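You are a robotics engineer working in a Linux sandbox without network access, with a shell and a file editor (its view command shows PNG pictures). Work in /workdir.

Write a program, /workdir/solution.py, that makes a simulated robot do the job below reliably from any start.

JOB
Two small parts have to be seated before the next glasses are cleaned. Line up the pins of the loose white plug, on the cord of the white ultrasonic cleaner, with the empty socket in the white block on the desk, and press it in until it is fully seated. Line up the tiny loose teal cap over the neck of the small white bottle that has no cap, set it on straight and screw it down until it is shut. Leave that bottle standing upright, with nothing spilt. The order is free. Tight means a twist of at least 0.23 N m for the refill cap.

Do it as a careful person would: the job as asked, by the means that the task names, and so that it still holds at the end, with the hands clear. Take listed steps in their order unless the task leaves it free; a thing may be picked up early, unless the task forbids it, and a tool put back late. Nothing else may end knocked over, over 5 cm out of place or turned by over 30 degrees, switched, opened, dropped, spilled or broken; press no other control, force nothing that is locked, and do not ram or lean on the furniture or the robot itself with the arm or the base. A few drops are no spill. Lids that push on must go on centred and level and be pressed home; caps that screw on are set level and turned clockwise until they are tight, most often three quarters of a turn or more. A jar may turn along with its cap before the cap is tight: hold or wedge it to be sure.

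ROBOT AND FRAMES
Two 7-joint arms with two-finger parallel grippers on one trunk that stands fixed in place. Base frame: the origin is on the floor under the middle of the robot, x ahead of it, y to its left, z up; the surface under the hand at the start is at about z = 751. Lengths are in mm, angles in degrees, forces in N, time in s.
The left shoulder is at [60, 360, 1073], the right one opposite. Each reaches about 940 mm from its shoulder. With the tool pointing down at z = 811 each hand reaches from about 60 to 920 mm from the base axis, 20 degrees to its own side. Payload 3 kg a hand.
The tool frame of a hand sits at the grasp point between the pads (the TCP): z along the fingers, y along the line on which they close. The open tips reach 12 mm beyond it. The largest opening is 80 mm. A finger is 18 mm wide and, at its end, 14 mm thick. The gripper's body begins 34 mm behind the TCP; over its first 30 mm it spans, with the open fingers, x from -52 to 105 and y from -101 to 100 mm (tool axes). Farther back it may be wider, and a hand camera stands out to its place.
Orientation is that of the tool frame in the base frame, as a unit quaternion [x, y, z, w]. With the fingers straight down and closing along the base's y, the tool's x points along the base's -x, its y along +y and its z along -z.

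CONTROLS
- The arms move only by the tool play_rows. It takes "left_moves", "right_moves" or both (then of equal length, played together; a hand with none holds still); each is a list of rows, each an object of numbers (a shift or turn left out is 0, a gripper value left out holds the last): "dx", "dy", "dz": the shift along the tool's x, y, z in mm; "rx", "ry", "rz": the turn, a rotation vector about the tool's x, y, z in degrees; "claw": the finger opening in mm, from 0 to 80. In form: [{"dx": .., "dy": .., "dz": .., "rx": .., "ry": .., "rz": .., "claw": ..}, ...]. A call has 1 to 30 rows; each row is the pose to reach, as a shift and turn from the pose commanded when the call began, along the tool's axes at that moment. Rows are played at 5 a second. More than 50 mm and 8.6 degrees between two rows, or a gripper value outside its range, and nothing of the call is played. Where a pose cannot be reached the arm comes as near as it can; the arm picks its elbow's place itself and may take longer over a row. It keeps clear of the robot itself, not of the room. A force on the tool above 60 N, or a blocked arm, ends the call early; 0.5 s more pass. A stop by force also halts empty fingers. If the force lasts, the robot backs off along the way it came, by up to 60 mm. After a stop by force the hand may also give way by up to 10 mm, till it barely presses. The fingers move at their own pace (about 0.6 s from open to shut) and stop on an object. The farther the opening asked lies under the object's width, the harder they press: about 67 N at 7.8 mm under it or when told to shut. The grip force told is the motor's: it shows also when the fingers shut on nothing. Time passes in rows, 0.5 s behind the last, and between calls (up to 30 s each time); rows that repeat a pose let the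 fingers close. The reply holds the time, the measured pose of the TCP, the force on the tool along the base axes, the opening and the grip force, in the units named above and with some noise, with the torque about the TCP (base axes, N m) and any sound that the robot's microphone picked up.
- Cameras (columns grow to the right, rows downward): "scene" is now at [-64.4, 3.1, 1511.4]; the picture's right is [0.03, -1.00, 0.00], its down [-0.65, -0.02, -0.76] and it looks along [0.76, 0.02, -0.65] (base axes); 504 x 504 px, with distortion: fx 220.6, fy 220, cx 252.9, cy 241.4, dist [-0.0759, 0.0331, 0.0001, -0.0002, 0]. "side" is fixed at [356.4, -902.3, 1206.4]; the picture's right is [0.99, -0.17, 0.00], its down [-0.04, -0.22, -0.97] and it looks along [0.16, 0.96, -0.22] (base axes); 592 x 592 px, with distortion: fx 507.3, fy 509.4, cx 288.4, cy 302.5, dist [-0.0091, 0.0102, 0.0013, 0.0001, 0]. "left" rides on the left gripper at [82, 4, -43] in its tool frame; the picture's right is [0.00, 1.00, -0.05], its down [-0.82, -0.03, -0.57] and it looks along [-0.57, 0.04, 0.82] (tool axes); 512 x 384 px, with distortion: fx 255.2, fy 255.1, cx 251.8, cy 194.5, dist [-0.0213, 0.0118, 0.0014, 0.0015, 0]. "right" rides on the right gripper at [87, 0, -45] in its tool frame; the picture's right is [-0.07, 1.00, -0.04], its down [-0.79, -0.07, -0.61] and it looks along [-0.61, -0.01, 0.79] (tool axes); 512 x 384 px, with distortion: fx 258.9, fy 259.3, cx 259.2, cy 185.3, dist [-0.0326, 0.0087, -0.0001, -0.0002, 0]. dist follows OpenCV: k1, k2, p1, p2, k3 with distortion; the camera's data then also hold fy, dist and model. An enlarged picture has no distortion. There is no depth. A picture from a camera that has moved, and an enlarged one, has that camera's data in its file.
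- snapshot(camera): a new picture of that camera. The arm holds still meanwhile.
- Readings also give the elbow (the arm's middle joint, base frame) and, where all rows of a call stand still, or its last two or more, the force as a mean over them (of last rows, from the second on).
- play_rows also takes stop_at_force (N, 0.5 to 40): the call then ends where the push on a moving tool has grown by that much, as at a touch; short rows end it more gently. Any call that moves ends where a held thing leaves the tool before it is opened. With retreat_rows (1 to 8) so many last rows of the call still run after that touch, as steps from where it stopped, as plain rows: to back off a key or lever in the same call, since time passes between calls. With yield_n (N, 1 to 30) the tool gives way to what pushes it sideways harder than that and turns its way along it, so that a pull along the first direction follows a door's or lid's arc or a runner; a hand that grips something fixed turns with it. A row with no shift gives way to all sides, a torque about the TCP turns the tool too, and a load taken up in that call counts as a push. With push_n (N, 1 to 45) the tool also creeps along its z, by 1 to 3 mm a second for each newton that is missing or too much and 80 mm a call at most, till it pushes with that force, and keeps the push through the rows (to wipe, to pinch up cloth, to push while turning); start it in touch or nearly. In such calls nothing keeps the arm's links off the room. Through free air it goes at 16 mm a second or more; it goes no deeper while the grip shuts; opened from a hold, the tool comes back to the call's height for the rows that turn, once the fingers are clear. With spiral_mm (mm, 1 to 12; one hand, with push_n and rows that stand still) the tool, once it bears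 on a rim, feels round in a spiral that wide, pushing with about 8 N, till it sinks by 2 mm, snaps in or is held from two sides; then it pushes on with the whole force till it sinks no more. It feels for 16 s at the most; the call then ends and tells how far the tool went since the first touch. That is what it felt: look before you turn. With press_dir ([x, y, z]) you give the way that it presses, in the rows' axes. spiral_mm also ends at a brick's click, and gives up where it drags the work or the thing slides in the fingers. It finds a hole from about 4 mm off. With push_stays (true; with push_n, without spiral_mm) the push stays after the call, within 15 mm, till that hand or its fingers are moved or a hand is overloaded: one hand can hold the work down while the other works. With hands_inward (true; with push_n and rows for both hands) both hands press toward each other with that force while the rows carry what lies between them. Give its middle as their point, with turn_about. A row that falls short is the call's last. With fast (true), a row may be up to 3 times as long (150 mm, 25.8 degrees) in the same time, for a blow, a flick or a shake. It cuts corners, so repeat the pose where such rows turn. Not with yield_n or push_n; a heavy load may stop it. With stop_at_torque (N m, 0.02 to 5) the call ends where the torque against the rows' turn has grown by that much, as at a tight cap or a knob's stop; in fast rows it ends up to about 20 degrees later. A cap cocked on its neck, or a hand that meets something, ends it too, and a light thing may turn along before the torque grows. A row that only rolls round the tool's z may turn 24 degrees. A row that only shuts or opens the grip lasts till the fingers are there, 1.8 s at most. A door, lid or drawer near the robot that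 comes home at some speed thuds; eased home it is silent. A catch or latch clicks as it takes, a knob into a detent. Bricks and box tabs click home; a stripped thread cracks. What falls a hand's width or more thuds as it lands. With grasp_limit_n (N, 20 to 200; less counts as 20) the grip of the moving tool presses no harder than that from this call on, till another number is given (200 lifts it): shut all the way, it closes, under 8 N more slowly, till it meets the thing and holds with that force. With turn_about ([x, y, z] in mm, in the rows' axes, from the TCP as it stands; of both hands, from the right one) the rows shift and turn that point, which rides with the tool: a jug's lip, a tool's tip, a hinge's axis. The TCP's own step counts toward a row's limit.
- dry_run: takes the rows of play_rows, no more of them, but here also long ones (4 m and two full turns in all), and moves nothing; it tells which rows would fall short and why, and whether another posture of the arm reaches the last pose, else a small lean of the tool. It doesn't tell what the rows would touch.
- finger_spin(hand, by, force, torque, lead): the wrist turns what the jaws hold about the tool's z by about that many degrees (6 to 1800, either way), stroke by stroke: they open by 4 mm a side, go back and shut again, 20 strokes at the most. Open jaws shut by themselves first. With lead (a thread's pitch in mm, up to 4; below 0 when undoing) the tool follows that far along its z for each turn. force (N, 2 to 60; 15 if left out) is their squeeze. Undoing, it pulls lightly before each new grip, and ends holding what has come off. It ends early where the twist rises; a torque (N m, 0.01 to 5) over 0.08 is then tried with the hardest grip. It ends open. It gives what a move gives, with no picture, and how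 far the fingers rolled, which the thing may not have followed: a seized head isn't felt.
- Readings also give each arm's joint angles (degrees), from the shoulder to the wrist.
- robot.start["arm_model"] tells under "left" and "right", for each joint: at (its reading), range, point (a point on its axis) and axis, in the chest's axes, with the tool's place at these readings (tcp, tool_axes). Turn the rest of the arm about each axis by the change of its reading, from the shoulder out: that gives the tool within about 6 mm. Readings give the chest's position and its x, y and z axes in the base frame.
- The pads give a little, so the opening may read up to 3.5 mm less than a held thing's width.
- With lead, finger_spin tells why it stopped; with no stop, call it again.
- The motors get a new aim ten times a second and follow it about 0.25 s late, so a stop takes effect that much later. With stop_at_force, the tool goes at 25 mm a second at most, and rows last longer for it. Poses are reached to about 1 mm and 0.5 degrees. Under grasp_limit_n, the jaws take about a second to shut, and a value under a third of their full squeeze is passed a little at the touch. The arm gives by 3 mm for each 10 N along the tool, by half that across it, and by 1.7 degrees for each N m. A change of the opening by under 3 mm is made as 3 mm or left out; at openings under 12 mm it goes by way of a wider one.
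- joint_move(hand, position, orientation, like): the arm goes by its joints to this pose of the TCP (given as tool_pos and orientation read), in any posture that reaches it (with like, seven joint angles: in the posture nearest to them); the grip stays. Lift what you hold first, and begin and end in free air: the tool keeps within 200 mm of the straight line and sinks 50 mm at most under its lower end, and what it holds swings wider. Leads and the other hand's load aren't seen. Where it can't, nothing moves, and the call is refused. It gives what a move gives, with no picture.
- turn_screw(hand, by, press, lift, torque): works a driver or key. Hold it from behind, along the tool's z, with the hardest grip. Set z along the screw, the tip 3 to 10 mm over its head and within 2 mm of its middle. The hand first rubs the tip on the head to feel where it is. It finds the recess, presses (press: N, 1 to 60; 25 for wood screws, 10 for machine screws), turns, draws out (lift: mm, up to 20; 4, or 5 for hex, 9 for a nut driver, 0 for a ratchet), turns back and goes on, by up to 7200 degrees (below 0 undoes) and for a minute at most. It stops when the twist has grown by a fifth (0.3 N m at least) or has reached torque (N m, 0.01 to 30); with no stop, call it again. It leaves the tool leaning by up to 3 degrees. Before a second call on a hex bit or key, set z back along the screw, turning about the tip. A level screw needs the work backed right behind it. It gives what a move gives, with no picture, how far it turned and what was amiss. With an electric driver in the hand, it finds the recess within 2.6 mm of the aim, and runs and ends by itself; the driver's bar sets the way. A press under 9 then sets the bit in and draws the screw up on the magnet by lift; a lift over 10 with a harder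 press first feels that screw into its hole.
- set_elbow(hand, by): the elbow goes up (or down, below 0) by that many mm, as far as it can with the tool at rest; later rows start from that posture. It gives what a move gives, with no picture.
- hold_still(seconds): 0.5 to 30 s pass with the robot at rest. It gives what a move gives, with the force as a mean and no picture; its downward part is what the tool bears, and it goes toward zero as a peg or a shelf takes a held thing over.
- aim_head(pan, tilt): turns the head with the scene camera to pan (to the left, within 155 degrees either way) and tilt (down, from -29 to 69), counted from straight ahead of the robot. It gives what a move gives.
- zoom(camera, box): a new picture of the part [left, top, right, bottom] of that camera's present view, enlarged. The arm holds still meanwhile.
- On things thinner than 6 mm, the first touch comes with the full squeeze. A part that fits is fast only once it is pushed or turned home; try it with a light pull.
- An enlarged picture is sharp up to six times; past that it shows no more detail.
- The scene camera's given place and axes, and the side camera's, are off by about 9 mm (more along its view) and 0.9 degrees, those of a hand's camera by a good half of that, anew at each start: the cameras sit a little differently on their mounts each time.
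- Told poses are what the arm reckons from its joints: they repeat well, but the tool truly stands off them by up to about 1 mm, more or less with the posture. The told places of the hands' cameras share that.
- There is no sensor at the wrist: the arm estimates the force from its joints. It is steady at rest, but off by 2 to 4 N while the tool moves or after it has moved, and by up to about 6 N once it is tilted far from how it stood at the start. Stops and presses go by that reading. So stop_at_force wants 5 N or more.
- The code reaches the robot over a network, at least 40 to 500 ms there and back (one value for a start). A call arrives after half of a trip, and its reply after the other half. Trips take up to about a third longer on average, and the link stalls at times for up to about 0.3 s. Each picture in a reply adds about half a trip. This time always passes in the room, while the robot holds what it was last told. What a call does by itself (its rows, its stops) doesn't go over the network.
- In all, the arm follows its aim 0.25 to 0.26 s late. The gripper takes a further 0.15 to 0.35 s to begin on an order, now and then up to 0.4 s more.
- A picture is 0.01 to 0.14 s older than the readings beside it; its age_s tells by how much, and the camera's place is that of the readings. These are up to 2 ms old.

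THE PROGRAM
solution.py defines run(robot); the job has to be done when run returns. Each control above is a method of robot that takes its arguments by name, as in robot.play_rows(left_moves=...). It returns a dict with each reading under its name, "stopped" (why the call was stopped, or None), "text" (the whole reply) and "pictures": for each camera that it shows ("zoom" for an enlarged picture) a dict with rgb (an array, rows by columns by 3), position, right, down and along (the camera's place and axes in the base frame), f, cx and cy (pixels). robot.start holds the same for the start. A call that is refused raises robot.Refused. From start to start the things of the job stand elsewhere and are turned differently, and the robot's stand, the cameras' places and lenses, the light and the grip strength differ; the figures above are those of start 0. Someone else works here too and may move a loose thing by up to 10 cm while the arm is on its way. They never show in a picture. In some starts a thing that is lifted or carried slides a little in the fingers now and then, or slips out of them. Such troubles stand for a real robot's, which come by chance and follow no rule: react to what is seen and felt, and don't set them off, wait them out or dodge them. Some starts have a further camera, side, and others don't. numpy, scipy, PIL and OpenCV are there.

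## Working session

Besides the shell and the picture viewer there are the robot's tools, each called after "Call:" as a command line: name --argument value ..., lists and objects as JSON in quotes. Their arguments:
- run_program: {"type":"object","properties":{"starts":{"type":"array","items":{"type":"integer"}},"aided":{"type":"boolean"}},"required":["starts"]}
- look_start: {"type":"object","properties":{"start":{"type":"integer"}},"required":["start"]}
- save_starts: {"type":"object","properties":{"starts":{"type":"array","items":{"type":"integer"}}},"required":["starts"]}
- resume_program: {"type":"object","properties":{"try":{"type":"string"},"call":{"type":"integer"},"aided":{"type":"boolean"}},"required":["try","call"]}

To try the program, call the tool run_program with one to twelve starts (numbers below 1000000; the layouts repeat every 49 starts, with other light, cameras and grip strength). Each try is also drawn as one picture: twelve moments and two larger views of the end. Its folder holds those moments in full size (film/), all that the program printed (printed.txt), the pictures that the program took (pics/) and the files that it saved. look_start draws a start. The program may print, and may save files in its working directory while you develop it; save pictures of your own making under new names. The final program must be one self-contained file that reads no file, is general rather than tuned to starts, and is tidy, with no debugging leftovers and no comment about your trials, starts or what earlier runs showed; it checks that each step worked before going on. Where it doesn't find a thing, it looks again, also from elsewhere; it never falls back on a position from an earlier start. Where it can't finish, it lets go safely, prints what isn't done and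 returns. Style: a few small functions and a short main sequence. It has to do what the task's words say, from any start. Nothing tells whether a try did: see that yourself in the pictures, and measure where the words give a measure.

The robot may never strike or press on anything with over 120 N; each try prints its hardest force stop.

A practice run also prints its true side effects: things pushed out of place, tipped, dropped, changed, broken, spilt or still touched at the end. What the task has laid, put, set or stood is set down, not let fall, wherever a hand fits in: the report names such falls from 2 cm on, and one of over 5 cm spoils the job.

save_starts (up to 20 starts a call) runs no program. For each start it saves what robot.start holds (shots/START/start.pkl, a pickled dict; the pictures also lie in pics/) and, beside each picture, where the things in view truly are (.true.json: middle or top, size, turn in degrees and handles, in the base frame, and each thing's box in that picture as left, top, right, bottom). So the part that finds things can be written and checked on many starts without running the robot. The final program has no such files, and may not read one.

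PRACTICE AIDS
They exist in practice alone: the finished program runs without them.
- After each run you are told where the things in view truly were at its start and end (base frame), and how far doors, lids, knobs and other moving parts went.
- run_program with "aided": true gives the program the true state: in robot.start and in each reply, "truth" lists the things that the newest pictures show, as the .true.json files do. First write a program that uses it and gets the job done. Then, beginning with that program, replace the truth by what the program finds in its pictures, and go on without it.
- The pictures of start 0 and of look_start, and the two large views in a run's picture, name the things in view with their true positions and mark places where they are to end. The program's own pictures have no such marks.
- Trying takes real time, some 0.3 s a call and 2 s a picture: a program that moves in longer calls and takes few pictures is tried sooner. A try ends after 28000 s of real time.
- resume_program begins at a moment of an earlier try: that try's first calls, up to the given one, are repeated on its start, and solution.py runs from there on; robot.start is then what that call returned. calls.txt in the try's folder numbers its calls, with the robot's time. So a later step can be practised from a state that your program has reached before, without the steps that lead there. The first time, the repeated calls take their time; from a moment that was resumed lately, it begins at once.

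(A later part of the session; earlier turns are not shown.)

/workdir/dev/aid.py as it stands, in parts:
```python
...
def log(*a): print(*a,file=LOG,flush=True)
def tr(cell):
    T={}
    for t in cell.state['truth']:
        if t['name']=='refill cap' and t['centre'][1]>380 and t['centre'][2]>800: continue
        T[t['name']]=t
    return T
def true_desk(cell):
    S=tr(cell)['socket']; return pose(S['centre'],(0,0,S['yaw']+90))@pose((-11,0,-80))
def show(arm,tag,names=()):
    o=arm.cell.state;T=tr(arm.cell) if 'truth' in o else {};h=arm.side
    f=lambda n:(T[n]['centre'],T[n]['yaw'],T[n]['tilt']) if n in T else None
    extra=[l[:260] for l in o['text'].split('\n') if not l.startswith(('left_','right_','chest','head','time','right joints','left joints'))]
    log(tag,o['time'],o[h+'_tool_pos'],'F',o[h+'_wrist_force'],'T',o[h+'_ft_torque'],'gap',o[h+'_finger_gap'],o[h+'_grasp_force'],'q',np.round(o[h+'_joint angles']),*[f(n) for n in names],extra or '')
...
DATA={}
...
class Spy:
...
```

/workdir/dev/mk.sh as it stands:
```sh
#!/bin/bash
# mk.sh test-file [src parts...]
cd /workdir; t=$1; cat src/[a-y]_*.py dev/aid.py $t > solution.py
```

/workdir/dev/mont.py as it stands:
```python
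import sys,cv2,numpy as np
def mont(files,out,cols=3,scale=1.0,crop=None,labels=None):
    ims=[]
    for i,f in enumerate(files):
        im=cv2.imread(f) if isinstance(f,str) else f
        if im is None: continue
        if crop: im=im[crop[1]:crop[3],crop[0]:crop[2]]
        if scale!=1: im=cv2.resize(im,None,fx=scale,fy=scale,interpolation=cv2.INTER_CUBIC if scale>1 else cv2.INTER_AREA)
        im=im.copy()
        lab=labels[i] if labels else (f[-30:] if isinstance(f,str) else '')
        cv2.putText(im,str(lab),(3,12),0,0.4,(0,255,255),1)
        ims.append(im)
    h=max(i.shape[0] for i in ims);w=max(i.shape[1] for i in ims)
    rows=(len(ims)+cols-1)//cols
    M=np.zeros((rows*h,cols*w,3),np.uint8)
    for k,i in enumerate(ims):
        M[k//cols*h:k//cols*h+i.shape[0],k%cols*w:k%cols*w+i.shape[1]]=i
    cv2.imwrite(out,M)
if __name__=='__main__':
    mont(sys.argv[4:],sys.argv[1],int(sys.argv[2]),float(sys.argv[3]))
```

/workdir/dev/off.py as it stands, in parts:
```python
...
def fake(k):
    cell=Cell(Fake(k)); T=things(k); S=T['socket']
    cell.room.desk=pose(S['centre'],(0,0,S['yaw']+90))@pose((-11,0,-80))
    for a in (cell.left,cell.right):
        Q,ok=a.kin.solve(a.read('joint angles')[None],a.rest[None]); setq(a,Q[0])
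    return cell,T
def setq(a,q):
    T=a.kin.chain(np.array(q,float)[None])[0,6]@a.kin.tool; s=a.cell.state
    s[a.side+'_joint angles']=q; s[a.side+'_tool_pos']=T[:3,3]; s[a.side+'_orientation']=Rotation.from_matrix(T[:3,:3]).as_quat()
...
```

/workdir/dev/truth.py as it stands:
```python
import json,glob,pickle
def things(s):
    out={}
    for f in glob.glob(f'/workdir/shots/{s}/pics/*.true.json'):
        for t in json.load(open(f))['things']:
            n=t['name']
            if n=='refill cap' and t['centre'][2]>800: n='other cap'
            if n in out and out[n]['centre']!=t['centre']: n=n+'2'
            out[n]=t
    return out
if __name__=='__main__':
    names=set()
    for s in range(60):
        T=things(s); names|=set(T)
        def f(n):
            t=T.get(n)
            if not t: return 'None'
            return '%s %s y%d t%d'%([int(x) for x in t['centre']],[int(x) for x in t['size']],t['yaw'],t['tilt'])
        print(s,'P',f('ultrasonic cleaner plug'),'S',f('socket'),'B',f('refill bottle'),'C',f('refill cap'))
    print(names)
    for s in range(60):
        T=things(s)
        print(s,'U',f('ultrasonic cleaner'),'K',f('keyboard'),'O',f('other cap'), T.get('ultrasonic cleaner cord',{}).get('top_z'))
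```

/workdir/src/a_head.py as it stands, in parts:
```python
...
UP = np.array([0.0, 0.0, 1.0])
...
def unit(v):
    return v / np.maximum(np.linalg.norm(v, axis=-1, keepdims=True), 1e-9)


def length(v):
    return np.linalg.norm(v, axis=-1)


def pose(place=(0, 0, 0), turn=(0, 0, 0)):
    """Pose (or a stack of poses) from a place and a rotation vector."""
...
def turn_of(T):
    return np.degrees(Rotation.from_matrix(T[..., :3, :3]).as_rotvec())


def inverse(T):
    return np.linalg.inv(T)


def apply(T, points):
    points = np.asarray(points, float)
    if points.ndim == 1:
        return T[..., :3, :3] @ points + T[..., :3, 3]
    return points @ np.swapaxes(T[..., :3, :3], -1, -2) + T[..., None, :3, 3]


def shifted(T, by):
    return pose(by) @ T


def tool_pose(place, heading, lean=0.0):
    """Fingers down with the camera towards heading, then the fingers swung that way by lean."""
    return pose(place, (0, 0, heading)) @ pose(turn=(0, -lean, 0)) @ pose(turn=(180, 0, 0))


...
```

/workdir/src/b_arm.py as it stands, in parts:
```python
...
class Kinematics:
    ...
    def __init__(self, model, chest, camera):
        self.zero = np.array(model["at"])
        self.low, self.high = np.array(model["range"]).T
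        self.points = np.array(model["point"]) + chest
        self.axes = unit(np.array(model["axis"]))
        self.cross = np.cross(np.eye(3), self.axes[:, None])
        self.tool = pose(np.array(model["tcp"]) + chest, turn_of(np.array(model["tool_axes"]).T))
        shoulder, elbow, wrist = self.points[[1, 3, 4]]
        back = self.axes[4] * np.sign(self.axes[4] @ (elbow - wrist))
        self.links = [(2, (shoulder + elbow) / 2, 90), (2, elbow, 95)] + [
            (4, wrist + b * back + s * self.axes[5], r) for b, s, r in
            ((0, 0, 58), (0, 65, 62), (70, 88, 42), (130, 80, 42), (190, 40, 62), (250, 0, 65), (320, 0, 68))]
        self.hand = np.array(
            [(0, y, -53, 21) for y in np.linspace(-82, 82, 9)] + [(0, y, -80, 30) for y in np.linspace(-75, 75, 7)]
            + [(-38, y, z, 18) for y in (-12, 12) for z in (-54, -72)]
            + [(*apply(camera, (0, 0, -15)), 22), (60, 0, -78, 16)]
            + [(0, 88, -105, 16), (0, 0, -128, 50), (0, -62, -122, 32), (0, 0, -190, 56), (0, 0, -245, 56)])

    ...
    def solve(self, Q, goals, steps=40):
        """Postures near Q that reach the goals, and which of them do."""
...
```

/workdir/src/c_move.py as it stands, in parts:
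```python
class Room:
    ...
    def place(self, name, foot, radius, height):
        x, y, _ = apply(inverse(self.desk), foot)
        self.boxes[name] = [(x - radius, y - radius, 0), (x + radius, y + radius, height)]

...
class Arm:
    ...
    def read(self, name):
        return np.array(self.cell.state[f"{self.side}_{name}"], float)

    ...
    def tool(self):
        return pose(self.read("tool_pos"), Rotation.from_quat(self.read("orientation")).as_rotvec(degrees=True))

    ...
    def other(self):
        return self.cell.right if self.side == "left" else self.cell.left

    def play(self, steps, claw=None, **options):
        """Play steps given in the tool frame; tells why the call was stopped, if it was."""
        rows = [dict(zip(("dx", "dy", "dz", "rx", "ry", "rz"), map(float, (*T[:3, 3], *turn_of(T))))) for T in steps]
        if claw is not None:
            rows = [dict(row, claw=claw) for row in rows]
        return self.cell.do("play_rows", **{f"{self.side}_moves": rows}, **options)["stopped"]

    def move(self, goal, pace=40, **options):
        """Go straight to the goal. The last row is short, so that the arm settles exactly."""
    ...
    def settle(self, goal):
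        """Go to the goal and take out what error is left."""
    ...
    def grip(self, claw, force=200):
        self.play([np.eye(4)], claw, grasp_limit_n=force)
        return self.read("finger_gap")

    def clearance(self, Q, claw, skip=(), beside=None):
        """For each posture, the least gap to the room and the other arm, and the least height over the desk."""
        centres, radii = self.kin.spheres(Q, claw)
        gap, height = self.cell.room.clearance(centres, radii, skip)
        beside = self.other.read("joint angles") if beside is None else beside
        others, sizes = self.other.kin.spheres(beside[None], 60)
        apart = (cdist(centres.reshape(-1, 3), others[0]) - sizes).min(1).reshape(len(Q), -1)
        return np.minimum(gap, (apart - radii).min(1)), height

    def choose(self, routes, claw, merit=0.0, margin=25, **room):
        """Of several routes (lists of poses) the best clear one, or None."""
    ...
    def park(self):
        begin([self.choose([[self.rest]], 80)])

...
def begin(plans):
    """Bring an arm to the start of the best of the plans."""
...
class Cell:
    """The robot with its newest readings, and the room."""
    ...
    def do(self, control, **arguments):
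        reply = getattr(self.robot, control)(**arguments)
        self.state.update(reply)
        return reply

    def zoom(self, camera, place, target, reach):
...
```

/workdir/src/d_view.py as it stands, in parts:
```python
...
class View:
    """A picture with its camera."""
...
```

Call:
run_program --starts '[0]' --aided true

```text
start 0: the program crashed; ended at 27 s after 19 calls; force stops 0; side effects: refill/cap is still touched; picture: runs/020_start0/film.png
truly, at the start (base frame, mm): ultrasonic cleaner plug middle [597.0, -12.0, 773.0], turned -139.0 degrees; socket middle [845.0, -198.0, 831.0], turned -86.0 degrees; refill bottle middle [306.0, 183.0, 803.0], turned 168.0 degrees; cleaner lid middle [633.0, 183.0, 845.0], turned to -0.0 degrees (shut 0.0, open 98.0); keyboard middle [834.0, 110.0, 1041.0], turned -95.0 degrees; cleaner start button middle [576.0, 119.0, 835.0], slid to -0.0 (shut 0.0, open 2.0); refill cap middle [555.0, 468.0, 852.0], turned -111.0 degrees; ultrasonic cleaner middle [622.0, 183.0, 794.0], turned -86.0 degrees; ultrasonic cleaner cord middle [656.0, 1.0, 804.0]; refill cap middle [455.0, -96.0, 759.0], turned -89.0 degrees
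truly, at the end (base frame, mm): ultrasonic cleaner plug middle [597.0, -12.0, 773.0], turned -139.0 degrees; socket middle [845.0, -198.0, 831.0], turned -86.0 degrees; refill bottle middle [306.0, 183.0, 803.0], turned 168.0 degrees; refill cap middle [305.0, 183.0, 907.0], turned -89.0 degrees; cleaner start button middle [576.0, 119.0, 835.0], slid to -0.0 (shut 0.0, open 2.0); cleaner lid middle [633.0, 183.0, 845.0], turned to -0.0 degrees (shut 0.0, open 98.0); ultrasonic cleaner middle [622.0, 183.0, 794.0], turned -86.0 degrees; measuring jug middle [382.0, 492.0, 824.0], turned -65.0 degrees; refill cap middle [555.0, 468.0, 852.0], turned -111.0 degrees; empty refill bottle middle [555.0, 468.0, 805.0], turned -111.0 degrees; ultrasonic cleaner cord middle [656.0, 1.0, 804.0]; lens brush middle [687.0, 353.0, 759.0], turned -26.0 degrees
truly, parts that move: cleaner lid turns from 0 (shut) to 98 (open) degrees: -0 at the start, -0 to -0 on the way, -0 at the end; cleaner start button slides from 0 (shut) to 2 (open) mm: -0 at the start, -0 to -0 on the way, -0 at the end; top pedestal drawer slides from 0 (shut) to 455 (open) mm: 0 at the start, 0 to 0 on the way, 0 at the end; middle pedestal drawer slides from 0 (shut) to 455 (open) mm: 0 at the start, 0 to 0 on the way, 0 at the end; reading glasses left temple turns from 84 (shut) to 0 (open) degrees: 0 at the start, 0 to 0 on the way, 0 at the end
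Traceback (most recent call last):
  File "solution.py", line 408, in run
    L.view_from(M+[0,260,0],M,30,[0,180]); show(L,'L')
    ~~~~~~~~~~~^^^^^^^^^^^^^^^^^^^^^^^^^^
  File "solution.py", line 287, in view_from
    begin([self.choose(routes, 80, -options[:, 0] / 150, margin=50)])
    ~~~~~^^^^^^^^^^^^^^^^^^^^^^^^^^^^^^^^^^^^^^^^^^^^^^^^^^^^^^^^^^^^
  File "solution.py", line 295, in begin
    raise Failed("no arm can get there")
<run_path>.Failed: no arm can get there
```

```bash
cd /workdir && python3 - <<'EOF'
exec(open('dev/off.py').read())
cell,T=fake(0)
M=np.array([306,183,855.])
setq(cell.right,[40,22,27,116,-14,45,75])
L=cell.left
for az in range(30,331,30):
  for el in (5,15):
    for d in (200,300):
        eye=M+d*np.array([np.cos(np.radians(az))*np.cos(np.radians(el)),np.sin(np.radians(az))*np.cos(np.radians(el)),np.sin(np.radians(el))])
        along = unit(M - eye); right = unit(np.cross(UP, along)); turn = turn_of(np.array([right, np.cross(along, right), along]).T)
        for roll in (0,180):
            p=L.choose([[pose(eye, turn) @ pose((0, 0, 0), (0, 0, roll)) @ inverse(L.mount)]],80)
            if p: print(az,el,d,roll,p.worth.round(2),p.posture.round())
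EOF
```

```text
30 5 200 0 1.66 [   3.   10.    3.  135.   24.   82. -159.]
30 15 200 0 2.69 [   5.    0.    4.  141.   22.   74. -155.]
30 15 300 0 2.7 [   2.    9.    0.  125.   17.   83. -157.]
60 15 300 0 1.77 [  -7.   -7.   -6.  146.   26.   75. -149.]
90 15 300 0 0.94 [ -21.  -33.   -8.  170.   31.   69. -137.]
210 5 200 0 1.51 [ 18. -76.  98. 169.  44.  54.  82.]
210 5 300 0 2.29 [ 23. -80.  95. 158.  39.  70.  90.]
210 15 200 0 0.33 [ 17. -83.  92. 170.  55.  61.  67.]
210 15 300 0 2.15 [ 24. -86.  85. 161.  45.  74.  78.]
240 5 200 0 0.49 [-13. -73.  96. 148.  32.  69.  99.]
240 5 300 0 2.12 [-16. -72.  96. 132.  29.  80. 106.]
240 15 300 0 1.71 [-14. -94.  85. 136.  49.  93.  86.]
270 5 200 0 0.99 [   2.   27.   62.  128.  -40.   94. -182.]
270 15 300 0 2.31 [   2.   32.   69.  117.  -40.   97. -180.]
300 5 200 0 1.52 [  23.   23.   26.  118.  -19.   93. -181.]
300 15 200 0 0.98 [  20.   12.   27.  127.  -16.   83. -185.]
300 15 300 0 2.58 [  25.   25.   27.  105.  -18.   94. -182.]
330 5 200 0 2.57 [ -13.   33.   50.  114.  -17.   96. -160.]
330 5 300 0 1.06 [  -5.   51.   51.   87.  -25.  111. -157.]
330 15 200 0 2.56 [ -18.   20.   53.  124.  -12.   85. -165.]
330 15 300 0 2.64 [  20.   25.   15.  101.   -5.   95. -174.]
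```

```bash
cd /workdir && sed -i 's/L.view_from(M+\[0,260,0\],M,30,\[0,180\])/L.view_from(M+[145,251,78],M,30,[0])/' dev/t_hook.py && dev/mk.sh dev/t_hook.py
```

```text
(no output)
```

Call:
run_program --starts '[0]' --aided true

```text
start 0: the program ran to its end; ended at 60 s after 62 calls; force stops 0; side effects: refill/cap is still touched; picture: runs/021_start0/film.png
truly, at the start (base frame, mm): ultrasonic cleaner plug middle [597.0, -12.0, 773.0], turned -139.0 degrees; socket middle [845.0, -198.0, 831.0], turned -86.0 degrees; refill bottle middle [306.0, 183.0, 803.0], turned 168.0 degrees; cleaner lid middle [633.0, 183.0, 845.0], turned to -0.0 degrees (shut 0.0, open 98.0); keyboard middle [834.0, 110.0, 1041.0], turned -95.0 degrees; cleaner start button middle [576.0, 119.0, 835.0], slid to -0.0 (shut 0.0, open 2.0); refill cap middle [555.0, 468.0, 852.0], turned -111.0 degrees; ultrasonic cleaner middle [622.0, 183.0, 794.0], turned -86.0 degrees; ultrasonic cleaner cord middle [656.0, 1.0, 804.0]; refill cap middle [455.0, -96.0, 759.0], turned -89.0 degrees
truly, at the end (base frame, mm): ultrasonic cleaner plug middle [597.0, -12.0, 773.0], turned -139.0 degrees; socket middle [845.0, -198.0, 831.0], turned -86.0 degrees; refill bottle middle [315.0, 185.0, 803.0], turned 167.0 degrees; refill cap middle [310.0, 186.0, 881.0], turned -90.0 degrees; refill cap middle [555.0, 468.0, 852.0], turned -111.0 degrees; measuring jug middle [382.0, 492.0, 824.0], turned -65.0 degrees; empty refill bottle middle [555.0, 468.0, 805.0], turned -111.0 degrees; funnel middle [538.0, 571.0, 778.0], turned -81.0 degrees; cleaner start button middle [576.0, 119.0, 835.0], slid to -0.0 (shut 0.0, open 2.0); spray cap middle [606.0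, 724.0, 851.0], turned -106.0 degrees; ultrasonic cleaner middle [622.0, 183.0, 794.0], turned -86.0 degrees; cleaner lid middle [633.0, 183.0, 845.0], turned to -0.0 degrees (shut 0.0, open 98.0); spray pump middle [606.0, 724.0, 802.0], turned -106.0 degrees; lens brush middle [687.0, 353.0, 759.0], turned -26.0 degrees; spray bottle middle [606.0, 724.0, 794.0], turned -106.0 degrees; ultrasonic cleaner cord middle [656.0, 1.0, 804.0]
truly, parts that move: cleaner lid turns from 0 (shut) to 98 (open) degrees: -0 at the start, -0 to -0 on the way, -0 at the end; cleaner start button slides from 0 (shut) to 2 (open) mm: -0 at the start, -0 to -0 on the way, -0 at the end; top pedestal drawer slides from 0 (shut) to 455 (open) mm: 0 at the start, 0 to 0 on the way, 0 at the end; middle pedestal drawer slides from 0 (shut) to 455 (open) mm: 0 at the start, 0 to 0 on the way, 0 at the end; reading glasses left temple turns from 84 (shut) to 0 (open) degrees: 0 at the start, 0 to 0 on the way, 0 at the end
```

```bash
cd /workdir && d=$(ls -d runs/*|tail -1); cut -c1-260 $d/log.txt; python3 dev/mont.py /tmp/m.png 4 0.7 $(ls $d/pics/*zoom*.png | tail -16 | head -8)
```

```text
{'name': 'refill cap', 'centre': [455.0, -96.0, 759.0], 'size': [26.0, 26.0, 15.0], 'yaw': -89.0, 'tilt': 0, 'foot_top_z': [751.0, 766.0]} {'name': 'refill bottle', 'centre': [306.0, 183.0, 803.0], 'size': [44.0, 44.0, 104.0], 'yaw': 168.0, 'tilt': 0, 'foot_to
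grip 17.7 [455.0, -96.5, 767.4] F [-0.7, -0.8, 0.6] T [0.12, -0.06, 0.07] gap 24.4 66.4 q [ 22.  26.   9. 140. -15.  16.  45.] ([455.0, -97.0, 759.0], -89.0, 0) ([306.0, 183.0, 803.0], 168.0, 0) 
over 26.9 [305.9, 183.1, 914.6] F [0.0, -0.8, -0.5] T [0.18, -0.07, 0.21] gap 24.4 67.5 q [ 40.  22.  26. 117. -14.  44.  75.] ([306.0, 183.0, 906.0], -89.0, 0) ([306.0, 183.0, 803.0], 168.0, 0) ['taken']
L 31.2 [467.3, 474.8, 989.7] F [-3.4, 2.2, 2.0] T [-0.19, -0.23, 0.48] gap 80.0 0.0 q [ -10.    6.  -16.  124.   20.   88. -154.] 
force 32.0 [305.9, 183.0, 914.4] F [1.1, -0.3, 0.0] T [-0.07, 0.12, 0.03] gap 24.4 66.9 q [ 40.  22.  26. 117. -14.  44.  75.] ([306.0, 183.0, 906.0], -89.0, 0) ([306.0, 183.0, 803.0], 168.0, 0) 
(2.5, 2, 18) 35.5 [298.0, 182.9, 871.0] F [0.6, 0.5, 0.5] T [0.07, 0.14, 0.09] gap 24.4 67.4 q [ 54.  24.  15. 120. -40.  36. 100.] ([301.0, 183.0, 863.0], -89.0, 18) ([306.0, 183.0, 803.0], 168.0, 0) 
(0, 2, 18) 36.4 [301.4, 183.1, 870.9] F [-1.0, -0.2, -0.7] T [0.11, -0.06, 0.18] gap 24.4 66.8 q [ 54.  24.  15. 120. -41.  36. 100.] ([304.0, 183.0, 863.0], -89.0, 18) ([307.0, 183.0, 803.0], 168.0, 0) 
(-1.5, 2, 18) 37.3 [302.8, 183.2, 870.6] F [-1.0, 0.0, 0.8] T [-0.06, -0.04, 0.07] gap 24.4 66.9 q [ 53.  24.  15. 120. -40.  36. 100.] ([305.0, 183.0, 862.0], -89.0, 18) ([308.0, 183.0, 803.0], 168.0, 0) 
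(-2.2, 2.3, 12) 38.4 [304.2, 183.5, 870.6] F [-0.2, 0.6, 2.2] T [-0.1, -0.01, 0.02] gap 24.4 66.8 q [ 49.  25.  18. 119. -32.  37.  92.] ([306.0, 184.0, 862.0], -89.0, 12) ([308.0, 184.0, 803.0], 168.0, 0) 
(-2.8, 2.6, 6) 39.5 [307.1, 183.7, 870.9] F [-2.1, -1.1, 6.6] T [0.25, -0.04, 0.12] gap 24.4 67.4 q [ 45.  26.  22. 118. -25.  37.  84.] ([308.0, 184.0, 863.0], -88.0, 6) ([309.0, 184.0, 803.0], 168.0, 0) 
(-3.3, 3, 0) 40.5 [308.8, 183.6, 871.5] F [-2.0, 0.3, 15.7] T [0.02, 0.12, 0.0] gap 24.4 67.3 q [ 41.  27.  25. 116. -18.  40.  77.] ([309.0, 184.0, 863.0], -89.0, 0) ([309.0, 184.0, 803.0], 168.0, 0) 
(-3.3, 5, 0) 41.6 [309.3, 183.8, 871.5] F [-3.1, -1.7, 27.4] T [-0.25, -0.02, -0.14] gap 24.4 66.8 q [ 41.  27.  25. 116. -18.  40.  77.] ([309.0, 184.0, 863.0], -89.0, 0) ([310.0, 184.0, 803.0], 168.0, 0) 
(-2, 5, 0) 42.7 [309.7, 183.9, 871.6] F [-3.6, -3.9, 38.9] T [-0.28, -0.08, -0.05] gap 24.4 66.7 q [ 41.  27.  25. 116. -18.  40.  77.] ([309.0, 184.0, 863.0], -89.0, 0) ([310.0, 184.0, 803.0], 168.0, 0) 
down 44.1 [310.1, 183.9, 871.5] F [-1.4, -1.8, 3.8] T [0.05, -0.1, 0.13] gap 24.4 66.6 q [ 41.  27.  25. 116. -18.  40.  77.] ([310.0, 184.0, 863.0], -89.0, 0) ([309.0, 184.0, 803.0], 168.0, 0) ["stopped in row 4 (right hand): the force on the tool changed by 
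force 47.1 [309.8, 184.5, 891.1] F [-0.5, -1.0, -1.9] T [0.17, 0.04, -0.1] gap 24.8 23.6 q [ 40.  25.  26. 116. -16.  42.  76.] ([310.0, 184.0, 883.0], -89.0, 0) ([309.0, 184.0, 803.0], 168.0, 0) 
(2.5, 2, 18) 49.5 [301.4, 183.6, 870.8] F [-0.9, 0.6, -0.7] T [-0.07, -0.07, 0.25] gap 24.8 22.9 q [ 53.  24.  15. 120. -40.  36. 100.] ([304.0, 184.0, 863.0], -89.0, 18) ([309.0, 184.0, 803.0], 168.0, 0) 
(0, 2, 18) 50.3 [303.8, 184.6, 871.2] F [-0.1, 0.4, 0.7] T [-0.14, -0.02, 0.11] gap 24.8 23.1 q [ 53.  24.  15. 120. -40.  36. 100.] ([306.0, 185.0, 863.0], -89.0, 18) ([310.0, 184.0, 803.0], 168.0, 0) 
(-1.5, 2, 18) 51.2 [304.5, 183.7, 870.0] F [0.1, 0.3, 0.0] T [-0.04, 0.13, 0.14] gap 24.8 24.0 q [ 53.  24.  15. 120. -40.  36.  99.] ([307.0, 184.0, 862.0], -88.0, 18) ([310.0, 184.0, 803.0], 168.0, 0) 
(-2.2, 2.3, 12) 52.3 [308.3, 183.9, 870.5] F [-0.3, 0.2, 0.8] T [0.1, 0.02, 0.02] gap 24.8 22.5 q [ 49.  25.  18. 119. -32.  37.  91.] ([310.0, 184.0, 862.0], -89.0, 12) ([313.0, 184.0, 803.0], 168.0, 0) 
(-2.8, 2.6, 6) 53.4 [310.9, 184.9, 870.9] F [-0.3, -0.7, 6.7] T [-0.07, -0.02, -0.03] gap 24.8 23.0 q [ 45.  26.  22. 118. -25.  38.  84.] ([311.0, 185.0, 863.0], -89.0, 6) ([314.0, 185.0, 803.0], 168.0, 0) 
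(-3.3, 3, 0) 54.4 [312.4, 184.6, 871.5] F [-0.1, 1.0, 9.9] T [0.03, -0.07, 0.15] gap 24.8 22.8 q [ 40.  27.  26. 116. -18.  40.  77.] ([312.0, 185.0, 863.0], -89.0, 0) ([314.0, 185.0, 803.0], 168.0, 0) 
(-3.3, 5, 0) 55.5 [312.4, 184.9, 871.4] F [-3.1, -1.4, 24.9] T [-0.13, -0.24, 0.15] gap 24.8 22.9 q [ 40.  27.  25. 116. -18.  40.  77.] ([312.0, 185.0, 863.0], -89.0, 0) ([314.0, 185.0, 803.0], 168.0, 0) 
(-2, 5, 0) 56.6 [311.7, 185.4, 870.4] F [-3.1, -3.7, 34.4] T [0.02, -0.2, 0.16] gap 25.1 24.4 q [ 40.  27.  25. 116. -18.  40.  77.] ([312.0, 185.0, 862.0], -89.0, 6) ([314.0, 185.0, 803.0], 168.0, 0) 
down 58.3 [310.1, 185.0, 865.5] F [-0.3, -1.5, -0.4] T [0.22, 0.01, 0.09] gap 25.1 18.7 q [ 41.  28.  25. 116. -18.  39.  77.] ([309.0, 185.0, 861.0], -90.0, 30) ([315.0, 185.0, 803.0], 167.0, 0) ["stopped in row 5 (right hand): the force on the tool changed b
```

View /tmp/m.png

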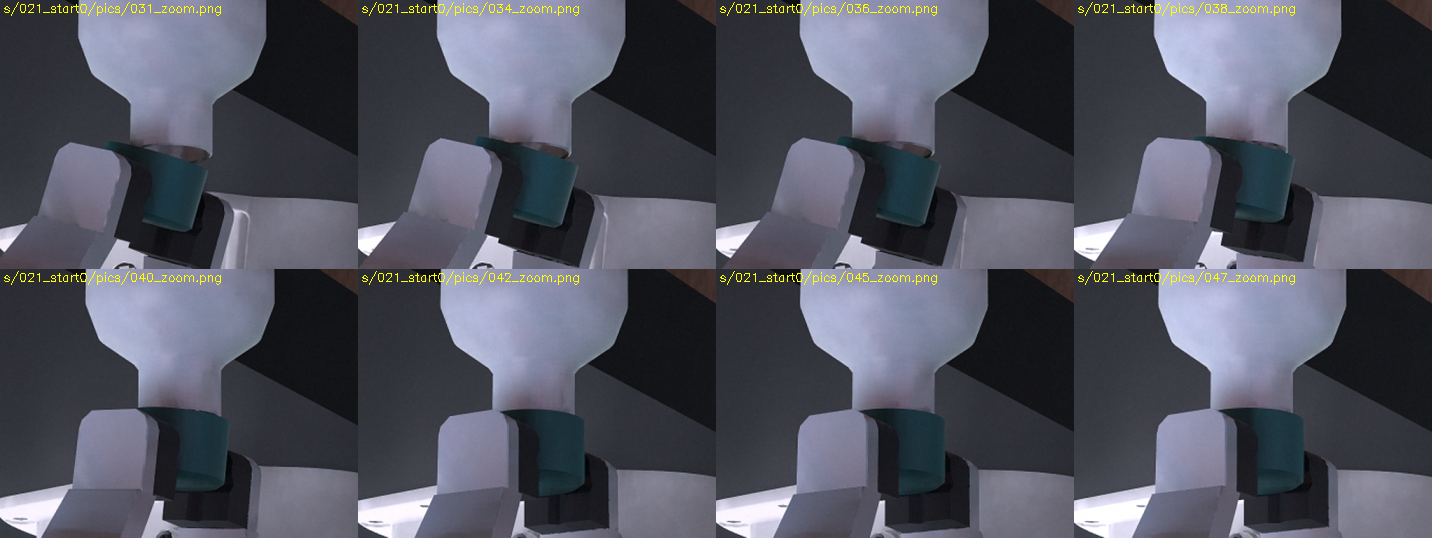

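```bash
cd /workdir && python3 - <<'EOF'
s=open('dev/t_hook.py').read()
s=s[:s.index("    L=cell.left")]
s+='''
    def hook(M,h,d=0,deep=0):
        ex=tp(M,h+d)[:3,0]
        at=lambda x,dd,th: tp(M+ex*(10.3+x)-UP*dd,h+d,-th)@pose((-10.3,0,-15.3))@pose(turn=(0,0,d))
        a.settle(at(2.5,-5,18)); I=inverse(a.tool)
        st=a.play([I@at(*r) for r in ((2.5,-1,18),(2.5,2,18),(2.5,2,18),(0,2,18),(-1.5,2,18),(-2.2,2.3,12),(-2.8,2.6,6),(-3.3,3,0),(-3.3,3,0))])
        z1=a.tool[2,3]-15.3-M[2]
        return z1
    for dh,d in [(k*7,0) for k in range(10)]+[(0,k*45) for k in range(1,8)]:
        M=np.array(tr(cell)['refill bottle']['centre']); M[2]=B[2]+104
        r=hook(M,h+dh,d); T=tr(cell); log('hook',dh,d,np.round(r,1),np.array(T[N[1]]['centre'])-M,T[N[0]]['yaw'],T[N[1]]['yaw'],T[N[0]]['tilt'],a.read('wrist_force'))
        if r>-1 and d:
            a.play([pose(turn=(0,0,t)) for t in np.linspace(0,60,12)],push_n=8); log('  turn',a.tool[2,3]-15.3-M[2])
        a.move(shifted(a.tool,(0,0,20)),5)
'''
open('dev/t_hook.py','w').write(s)
EOF
dev/mk.sh dev/t_hook.py
```

```text
(no output)
```

Call:
run_program --starts '[0]' --aided true

```text
start 0: the program ran to its end; ended at 187 s after 119 calls; force stops 0; side effects: refill/cap is still touched; picture: runs/022_start0/film.png
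truly, at the start (base frame, mm): ultrasonic cleaner plug middle [597.0, -12.0, 773.0], turned -139.0 degrees; socket middle [845.0, -198.0, 831.0], turned -86.0 degrees; refill bottle middle [306.0, 183.0, 803.0], turned 168.0 degrees; cleaner lid middle [633.0, 183.0, 845.0], turned to -0.0 degrees (shut 0.0, open 98.0); keyboard middle [834.0, 110.0, 1041.0], turned -95.0 degrees; cleaner start button middle [576.0, 119.0, 835.0], slid to -0.0 (shut 0.0, open 2.0); refill cap middle [555.0, 468.0, 852.0], turned -111.0 degrees; ultrasonic cleaner middle [622.0, 183.0, 794.0], turned -86.0 degrees; ultrasonic cleaner cord middle [656.0, 1.0, 804.0]; refill cap middle [455.0, -96.0, 759.0], turned -89.0 degrees
truly, at the end (base frame, mm): ultrasonic cleaner plug middle [597.0, -12.0, 773.0], turned -139.0 degrees; socket middle [845.0, -198.0, 831.0], turned -86.0 degrees; refill bottle middle [331.0, 216.0, 803.0], turned 85.0 degrees; refill cap middle [331.0, 213.0, 878.0], turned -149.0 degrees; cleaner start button middle [576.0, 119.0, 835.0], slid to -0.0 (shut 0.0, open 2.0); measuring jug middle [382.0, 492.0, 824.0], turned -65.0 degrees; ultrasonic cleaner middle [622.0, 183.0, 794.0], turned -86.0 degrees; cleaner lid middle [633.0, 183.0, 845.0], turned to -0.0 degrees (shut 0.0, open 98.0); refill cap middle [555.0, 468.0, 852.0], turned -111.0 degrees; empty refill bottle middle [555.0, 468.0, 805.0], turned -111.0 degrees; ultrasonic cleaner cord middle [656.0, 1.0, 804.0]; lens brush middle [687.0, 353.0, 759.0], turned -26.0 degrees; funnel middle [538.0, 571.0, 778.0], turned -81.0 degrees
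truly, parts that move: cleaner lid turns from 0 (shut) to 98 (open) degrees: -0 at the start, -0 to -0 on the way, -0 at the end; cleaner start button slides from 0 (shut) to 2 (open) mm: -0 at the start, -0 to -0 on the way, -0 at the end; top pedestal drawer slides from 0 (shut) to 455 (open) mm: 0 at the start, 0 to 0 on the way, 0 at the end; middle pedestal drawer slides from 0 (shut) to 455 (open) mm: 0 at the start, 0 to 0 on the way, 0 at the end; reading glasses left temple turns from 84 (shut) to 0 (open) degrees: 0 at the start, 0 to 0 on the way, 0 at the end
```

```bash
cd /workdir && d=$(ls -d runs/*|tail -1); cut -c1-160 $d/log.txt|tail -n +4
```

```text
hook 0 0 0.4 [  3.   2. -52.] -89.0 168.0 0 [-1.5  0.3  6.2]
hook 7 0 0.6 [  3.   2. -51.] -82.0 166.0 0 [-0.7 -0.9  9. ]
hook 14 0 0.5 [  6.   2. -52.] -75.0 168.0 0 [-0.4 -0.8  5.1]
hook 21 0 -3.8 [  4.   1. -52.] -68.0 169.0 0 [-0.7 -0.4 -0.9]
hook 28 0 0.5 [  4.   2. -52.] -61.0 169.0 0 [-1.  -1.9  5.4]
hook 35 0 0.5 [  4.   3. -52.] -54.0 169.0 1 [-0.5  0.3  5.3]
hook 42 0 -3.0 [  2.   3. -52.] -47.0 168.0 0 [ 0.1 -0.4 -0.4]
hook 49 0 -4.0 [  3.   4. -52.] -40.0 170.0 0 [-0.1  1.7 -1.1]
hook 56 0 -3.1 [  2.   4. -52.] -33.0 172.0 1 [-0.3 -0.5 -0.3]
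hook 63 0 0.5 [  3.   5. -52.] -25.0 172.0 0 [-0.8 -1.4  6. ]
hook 0 45 0.7 [  3.   3. -52.] -89.0 171.0 0 [ 1.2 -1.8  4.6]
  turn 0.7000000000000455
hook 0 90 0.6 [  1.   6. -52.] -89.0 146.0 0 [-0.1 -1.5  8. ]
  turn 0.6000000000000227
hook 0 135 -2.9 [ -2.   3. -52.] -88.0 126.0 0 [ 0.  -0.7  0.9]
hook 0 180 -3.5 [ -3.   0. -52.] -89.0 125.0 0 [ 0.4  0.  -1.2]
hook 0 225 -2.9 [ -2.  -3. -52.] -89.0 124.0 0 [0.1 0.  0. ]
hook 0 270 0.7 [  0.  -4. -52.] -88.0 125.0 0 [-0.4  0.   6.2]
  turn 0.7000000000000455
hook 0 315 0.8 [  3.  -2. -51.] -89.0 102.0 0 [-1.3  0.3  6.3]
  turn 0.6000000000000227
```

```bash
cd /workdir && for r in 018_start38 019_start28 019_start38; do echo == $r; tail -8 runs/$r/log.txt | cut -c1-200; tail -3 runs/$r/calls.txt | cut -c1-400; tail -2 runs/$r/printed.txt| cut -c1-400; done; python3 - <<'EOF'
import pickle
s=pickle.load(open('/workdir/shots/0/start.pkl','rb'))
print(s['arm_model']['right'])
EOF
```

```text
== 018_start38
grip 96.2 [401.8, 3.0, 758.1] F [-0.1, -0.1, 0.8] T [0.12, -0.05, 0.12] gap 24.1 32.3 q [ 30.  30.  14. 134. -22.  18. -27.] ([402.0, 3.0, 750.0], -138.0, 0) ([387.0, 156.0, 795.0], -125.0, 0) 
over 104.5 [387.8, 156.5, 907.1] F [-0.8, 0.0, 1.1] T [0.0, -0.23, 0.14] gap 24.1 31.8 q [ 33.  25.  26. 113. -15.  45. -22.] ([388.0, 157.0, 899.0], -138.0, 0) ([387.0, 156.0, 795.0], -125.0, 0) ['ta
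at 2 8 12 106.2 [386.6, 150.8, 869.9] F [0.4, -0.7, 0.2] T [0.29, -0.09, 0.08] gap 24.1 32.2 q [ 28.  26.  28. 122. -12.  25. -27.] ([387.0, 153.0, 863.0], -138.0, 12) ([387.0, 156.0, 795.0], -125.0, 
at 2 0 12 108.0 [386.6, 150.5, 862.4] F [0.5, 1.4, 0.2] T [0.07, -0.07, 0.08] gap 24.1 31.9 q [ 28.  28.  28. 122. -12.  24. -27.] ([387.0, 153.0, 855.0], -138.0, 12) ([387.0, 156.0, 795.0], -125.0, 0
at -2 0 12 108.9 [387.1, 154.4, 861.7] F [0.5, 2.5, -0.7] T [-0.18, -0.16, 0.02] gap 24.1 31.9 q [ 29.  28.  27. 122. -13.  24. -26.] ([387.0, 156.0, 854.0], -138.0, 12) ([387.0, 158.0, 795.0], -126.0
at -2 -1 6 111.0 [387.6, 156.6, 861.7] F [0.7, 0.1, 0.6] T [0.07, -0.1, -0.07] gap 24.1 32.3 q [ 32.  29.  25. 118. -15.  32. -24.] ([388.0, 158.0, 854.0], -138.0, 6) ([388.0, 159.0, 795.0], -126.0, 0
at -1 -2 0 112.5 [386.5, 157.8, 862.1] F [0.6, -0.2, 2.7] T [0.07, 0.04, 0.03] gap 24.1 31.9 q [ 36.  30.  23. 113. -18.  41. -21.] ([387.0, 158.0, 854.0], -138.0, 0) ([387.0, 159.0, 795.0], -126.0, 0
at 0 -14 0 113.9 [386.4, 157.6, 862.1] F [0.5, 0.6, 0.7] T [0.06, 0.04, 0.04] gap 24.1 32.4 q [ 36.  30.  23. 113. -18.  41. -21.] ([387.0, 158.0, 854.0], -138.0, 0) ([387.0, 158.0, 795.0], -126.0, 0)
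84 111.0 s play_rows
85 112.5 s play_rows
86 113.9 s play_rows
== 019_start28
up 255.9 [397.7, -44.5, 940.7] F [-1.3, -1.1, -2.2] T [0.34, -0.27, 0.02] gap 39.8 0.1 q [ 60.  -3. -18. 144.  -1.  39. 110.] ([399.0, -44.0, 838.0], 28.0, 0) ([399.0, -44.0, 791.0], -8.0, 0) 
left [ 68.69  37.41   8.18 116.17 -70.08  82.89 -24.61] [ 23.61  33.24  14.71 102.13   5.42  88.58  16.88] [[  0.3    0.5    0.81 396.56]
 [  0.17  -0.87   0.47 -45.41]
 [  0.94   0.    -0.34 790.03]
 [  0.     0.     0.     1.  ]] [[ -0.66  -0.34  -0.66 399.  ]
 [ -0.24   0.94  -0.24 -44.  ]
 [  0.71   0.    -0.71 844.  ]
 [  0.     0.     0.     1.  ]]
165 264.1 s play_rows
166 266.6 s joint_move
167 269.2 s joint_move
Refused: it found no way there; nothing moved
== 019_start38
up 231.5 [390.9, 172.5, 940.8] F [-0.7, -0.6, -0.7] T [0.19, -0.07, 0.0] gap 39.5 0.1 q [ 70.  22. -12. 109.   6.  50. 106.] ([391.0, 175.0, 843.0], -14.0, 0) ([391.0, 175.0, 795.0], 162.0, 0) 
right [ 80.65  61.27   4.11  78.34 -70.8  102.28 -36.46] [ 13.25  20.02   8.68 122.19   9.49  81.54  12.44] [[  0.09  -0.5    0.86 388.42]
 [ -0.05  -0.87  -0.5  176.49]
 [  0.99   0.    -0.1  805.31]
 [  0.     0.     0.     1.  ]] [[ -0.7    0.09  -0.7  391.  ]
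 [  0.06   1.     0.06 175.  ]
 [  0.71   0.    -0.71 848.  ]
 [  0.     0.     0.     1.  ]]
161 241.5 s joint_move
162 243.2 s joint_move
163 245.6 s joint_move
Refused: it found no way there; nothing moved
{'at': [6.73, -2.17, 4.76, 111.77, 0.18, 70.4, 11.43], 'range': [[-164.0, 164.0], [-99.0, 99.0], [-164.0, 164.0], [6.0, 174.0], [-164.0, 164.0], [-33.0, 179.0], [-209.0, 119.0]], 'point': [[60.0, -360.0, 0.0], [60.0, -360.0, 0.0], [48.1, -361.4, 315.8], [128.9, -345.0, 318.9], [510.6, -267.6, 267.7], [510.6, -267.6, 267.7], [596.8, -250.2, 160.7]], 'axis': [[0.0, 0.0, 1.0], [-0.1173, 0.9931, 0.0], [-0.0376, -0.0044, 0.9993], [-0.1991, 0.98, -0.0031], [0.9233, 0.1866, -0.3357], [-0.1981, 0.9802, -0.0001], [-0.0001, -0.0001, -1.0]], 'slides': [False, False, False, False, False, False, False], 'tcp': [596.8, -250.2, 60.7], 'tool_axes': [[-1.0, 0.0, 0.0001], [0.0, 1.0, -0.0001], [-0.0001, -0.0001, -1.0]]}
```

```bash
cd /workdir && ls runs/019_start28/film/ | head -30; python3 dev/mont.py /tmp/m.png 2 1 start0/pics/000_side.png $(ls runs/019_start28/film/*|tail -1)
```

```text
00_0s.png
01_13s.png
02_31s.png
03_58s.png
04_76s.png
05_94s.png
06_114s.png
07_135s.png
08_159s.png
09_200s.png
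10_235s.png
11_270s.png
```

View /tmp/m.png

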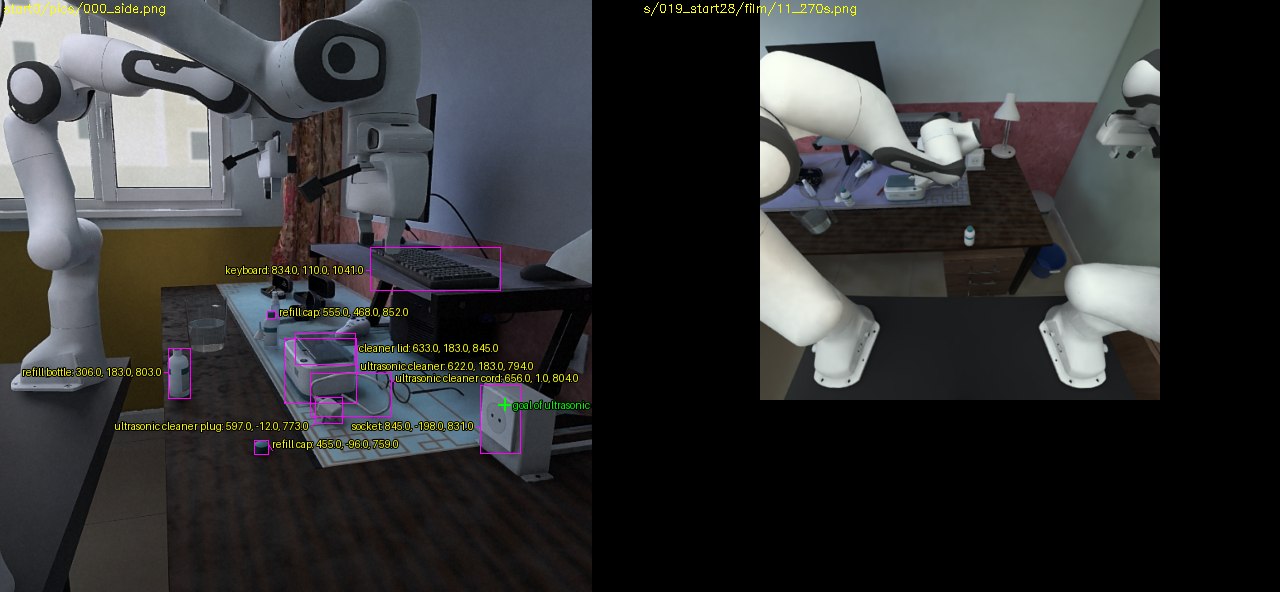

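```bash
cd /workdir && python3 - <<'EOF'
s=open('src/b_arm.py').read()
s=s.replace('''        self.links = [(2, (shoulder + elbow) / 2, 90), (2, elbow, 95)] + [
            (4, wrist + b * back + s * self.axes[5], r) for b, s, r in
            ((0, 0, 58), (0, 65, 62), (70, 88, 42), (130, 80, 42), (190, 40, 62), (250, 0, 65), (320, 0, 68))]
''','''        forearm = ((0, 0, 58), (0, 65, 62), (70, 88, 42), (130, 80, 42), (190, 40, 62), (250, 0, 65), (320, 0, 68))
        self.links = [(4, wrist + b * back + s * self.axes[5], r) for b, s, r in forearm] + [
            (2, elbow, 95), (2, (shoulder + elbow) / 2, 90),
            (0, shoulder, 125), (0, shoulder - 140 * UP, 90), (0, shoulder - 280 * UP, 105)]
''')
open('src/b_arm.py','w').write(s)
s=open('src/c_move.py').read()
s=s.replace('''        return np.minimum(gap, (apart - radii).min(1)), height
''','''        own = length(centres[:, :-8, None] - centres[:, None, -4:]) - radii[:-8, None] - radii[-4:]
        return np.minimum(gap, np.minimum((apart - radii).min(1), own.min((1, 2)))), height
''').replace("the least gap to the room and the other arm, and","the least gap to the room and the robot, and")
open('src/c_move.py','w').write(s)
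EOF
cat > dev/t_two.py <<'EOF'
def pair(cell,B,C):
    out=[]
    for H in (cell.left,cell.right):
        for h in range(-150,181,30):
            R=[]
            for pitch,hh in ((6,62),(12,57),(20,50)):
                g=tool_pose(B+[0,0,hh],h,90-pitch)@pose((0,0,-3)); R.append([g@pose((40,0,-70)),g@pose((0,0,-45)),g])
            p=H.choose(R,70,margin=15)
            if p: out.append((p,h))
    out.sort(key=lambda o:-o[0].worth); res=[]
    for p,h in out[:5]:
        H=p.arm; R=[];M=[]
        for lean in (40,50):
            for az,st in ((240,100),(220,100),(250,60),(210,60),(170,60)):
                g=[tool_pose(B+[0,0,z],h+az-d,lean) for z,d in ((150,0),(105,0),(105,st/2),(105,st))]; R.append(g); M.append(st/100-lean/50)
        q=H.other.choose(R,40,M,margin=20,beside=H.kin.solve(p.posture[None],p.route[-1])[0][0])
        if q: res.append((p.worth+q.worth,p,q))
    return max(res,key=lambda o:o[0],default=None)
def heading(T): return np.degrees(np.arctan2(T[0,1],-T[1,1]))
def run(robot):
  try: run2(robot)
  except Exception: import traceback; log(traceback.format_exc())
def run2(robot):
    cell=Cell(Spy(robot)); T=tr(cell); desk=cell.room.desk=true_desk(cell); a=cell.right
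    N=['refill cap','refill bottle']
    for arm in (cell.left,cell.right): arm.move(arm.rest)
    cell.do('aim_head',pan=0,tilt=45)
    sc=View(cell.do('snapshot',camera='scene')['pictures']['scene'])
    cell.zoom('scene',sc.pose,apply(desk,(-370,115,10)),100)
    T={k:v[-1] for k,v in DATA['truth'].items()}
    B=np.array(T['refill bottle']['centre'])-[0,0,52]; C=np.array(T['refill cap']['centre'])+[0,0,8]
    M=B+[0,0,104]
    _,p,q=pair(cell,B,C); H,a=p.arm,q.arm
    lean=np.degrees(np.arcsin(q.route[0][2,0])); st=length(turn_of(inverse(q.route[1])@q.route[3])); h=heading(q.route[0])
    log(H.side,heading(p.route[0]),p.posture,h,lean,st,q.posture)
    cell.room.place('bottle',B,22,107)
    a.grip(50)
    g=begin([a.choose([[tool_pose(C+[0,0,z],h+d,lean) for z in (100,1)] for d in range(-90,91,30)],50,[-abs(d)/90 for d in range(-90,91,30)])])
    a.settle(g.route[1]); a.grip(0); show(a,'grip',N); a.move(g.route[0]); a.park()
    H.grip(70); begin([p]); H.move(p.route[1],15); H.settle(p.route[2]); show(H,'H at',N); H.grip(0); show(H,'H grip',N); cell.do('snapshot',camera=H.side)
    del cell.room.boxes['bottle']
    begin([q]); cell.do('snapshot',camera=H.side)
    down=lambda:(a.tool[:3,:3].T@-UP)
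    for off in ((0,0,0),(2,0,0),(0,2,0),(-1,0,0),(0,-1,0),(1,1,0)):
        M=np.array(tr(cell)['refill bottle']['centre']); M[2]=B[2]+104
        a.move(shifted(a.tool,(0,0,20)),5)
        a.settle(tool_pose(M+off+[0,0,16.3+3],h,lean))
        a.play([np.eye(4)]*3,push_n=10,press_dir=down().tolist(),spiral_mm=4); show(a,'spiral %s %.1f'%(off,a.tool[2,3]-16.3-M[2]),N)
    cell.do('snapshot',camera=H.side)
    if a.tool[2,3]-16.3-M[2]>-3: return
    for k in range(12):
        a.grip(0,22); T0=a.tool
        a.play([pose(turn=down()*t) for t in np.linspace(0,st,int(st/8)+2)[1:]],push_n=8,press_dir=down().tolist()); t1=H.read('ft_torque')[2]; show(a,'turn',N)
        a.grip(36); t2=H.read('ft_torque')[2]; log('twist',t2-t1)
        if t2-t1>.2: break
        P=np.array(tr(cell)[N[0]]['centre'])+[0,0,8]
        a.move(tool_pose(P,h,lean))
    cell.do('snapshot',camera=H.side); cell.do('snapshot',camera=a.side)
EOF
cat > /tmp/o.py <<'EOF'
exec(open('dev/off.py').read()); exec(open('dev/t_two.py').read())
for k in range(49):
    cell,T=fake(k); B=np.array(T['refill bottle']['centre'])-[0,0,52]; t=time.time()
    r=pair(cell,B,None)
    if not r: print(k,B,'none'); continue
    _,p,q=r
    print(k,B,p.arm.side,round(heading(p.route[0])),round(p.worth,1),round(heading(q.route[0])),round(np.degrees(np.arcsin(q.route[0][2,0]))),round(length(turn_of(inverse(q.route[1])@q.route[3]))),round(q.worth,1),round(time.time()-t,1))
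EOF
python3 /tmp/o.py; dev/mk.sh dev/t_two.py
```

```text
0 [306. 183. 751.] none
1 [355. 170. 744.] none
2 [455. 114. 741.] none
3 [ 513. -113.  747.] none
4 [488. 121. 744.] none
5 [446. -19. 756.] none
6 [325. 201. 744.] none
7 [444.  82. 752.] none
8 [575.  62. 752.] none
9 [457. 129. 754.] none
10 [457.  94. 744.] none
11 [432.  53. 754.] none
12 [440.  88. 755.] none
13 [535. 182. 741.] none
14 [546. 194. 741.] none
15 [444. 164. 749.] none
16 [ 430. -117.  739.] none
17 [505.  48. 740.] none
18 [342. 104. 742.] none
19 [401. 144. 754.] none
20 [485.   1. 748.] none
21 [588. 201. 749.] none
22 [328. 119. 754.] none
23 [497. 328. 739.] none
24 [ 568. -142.  755.] none
25 [540.  94. 751.] none
26 [481.  60. 749.] none
27 [475. 198. 755.] none
28 [417. -42. 739.] none
29 [427. 160. 749.] none
30 [438.  90. 756.] none
31 [ 424. -127.  755.] none
32 [553.  68. 757.] none
33 [387. 273. 740.] none
34 [385. 151. 752.] none
35 [435. 224. 743.] none
36 [580. 120. 748.] none
37 [426. 176. 739.] none
38 [387. 156. 743.] none
39 [471. 142. 751.] none
40 [555. 117. 750.] none
41 [417. 281. 756.] none
42 [540. 263. 755.] none
43 [349. -60. 757.] none
44 [436. 122. 755.] none
45 [404. 141. 739.] none
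46 [561. 285. 749.] none
47 [328.   5. 747.] none
48 [603. 181. 748.] none
```

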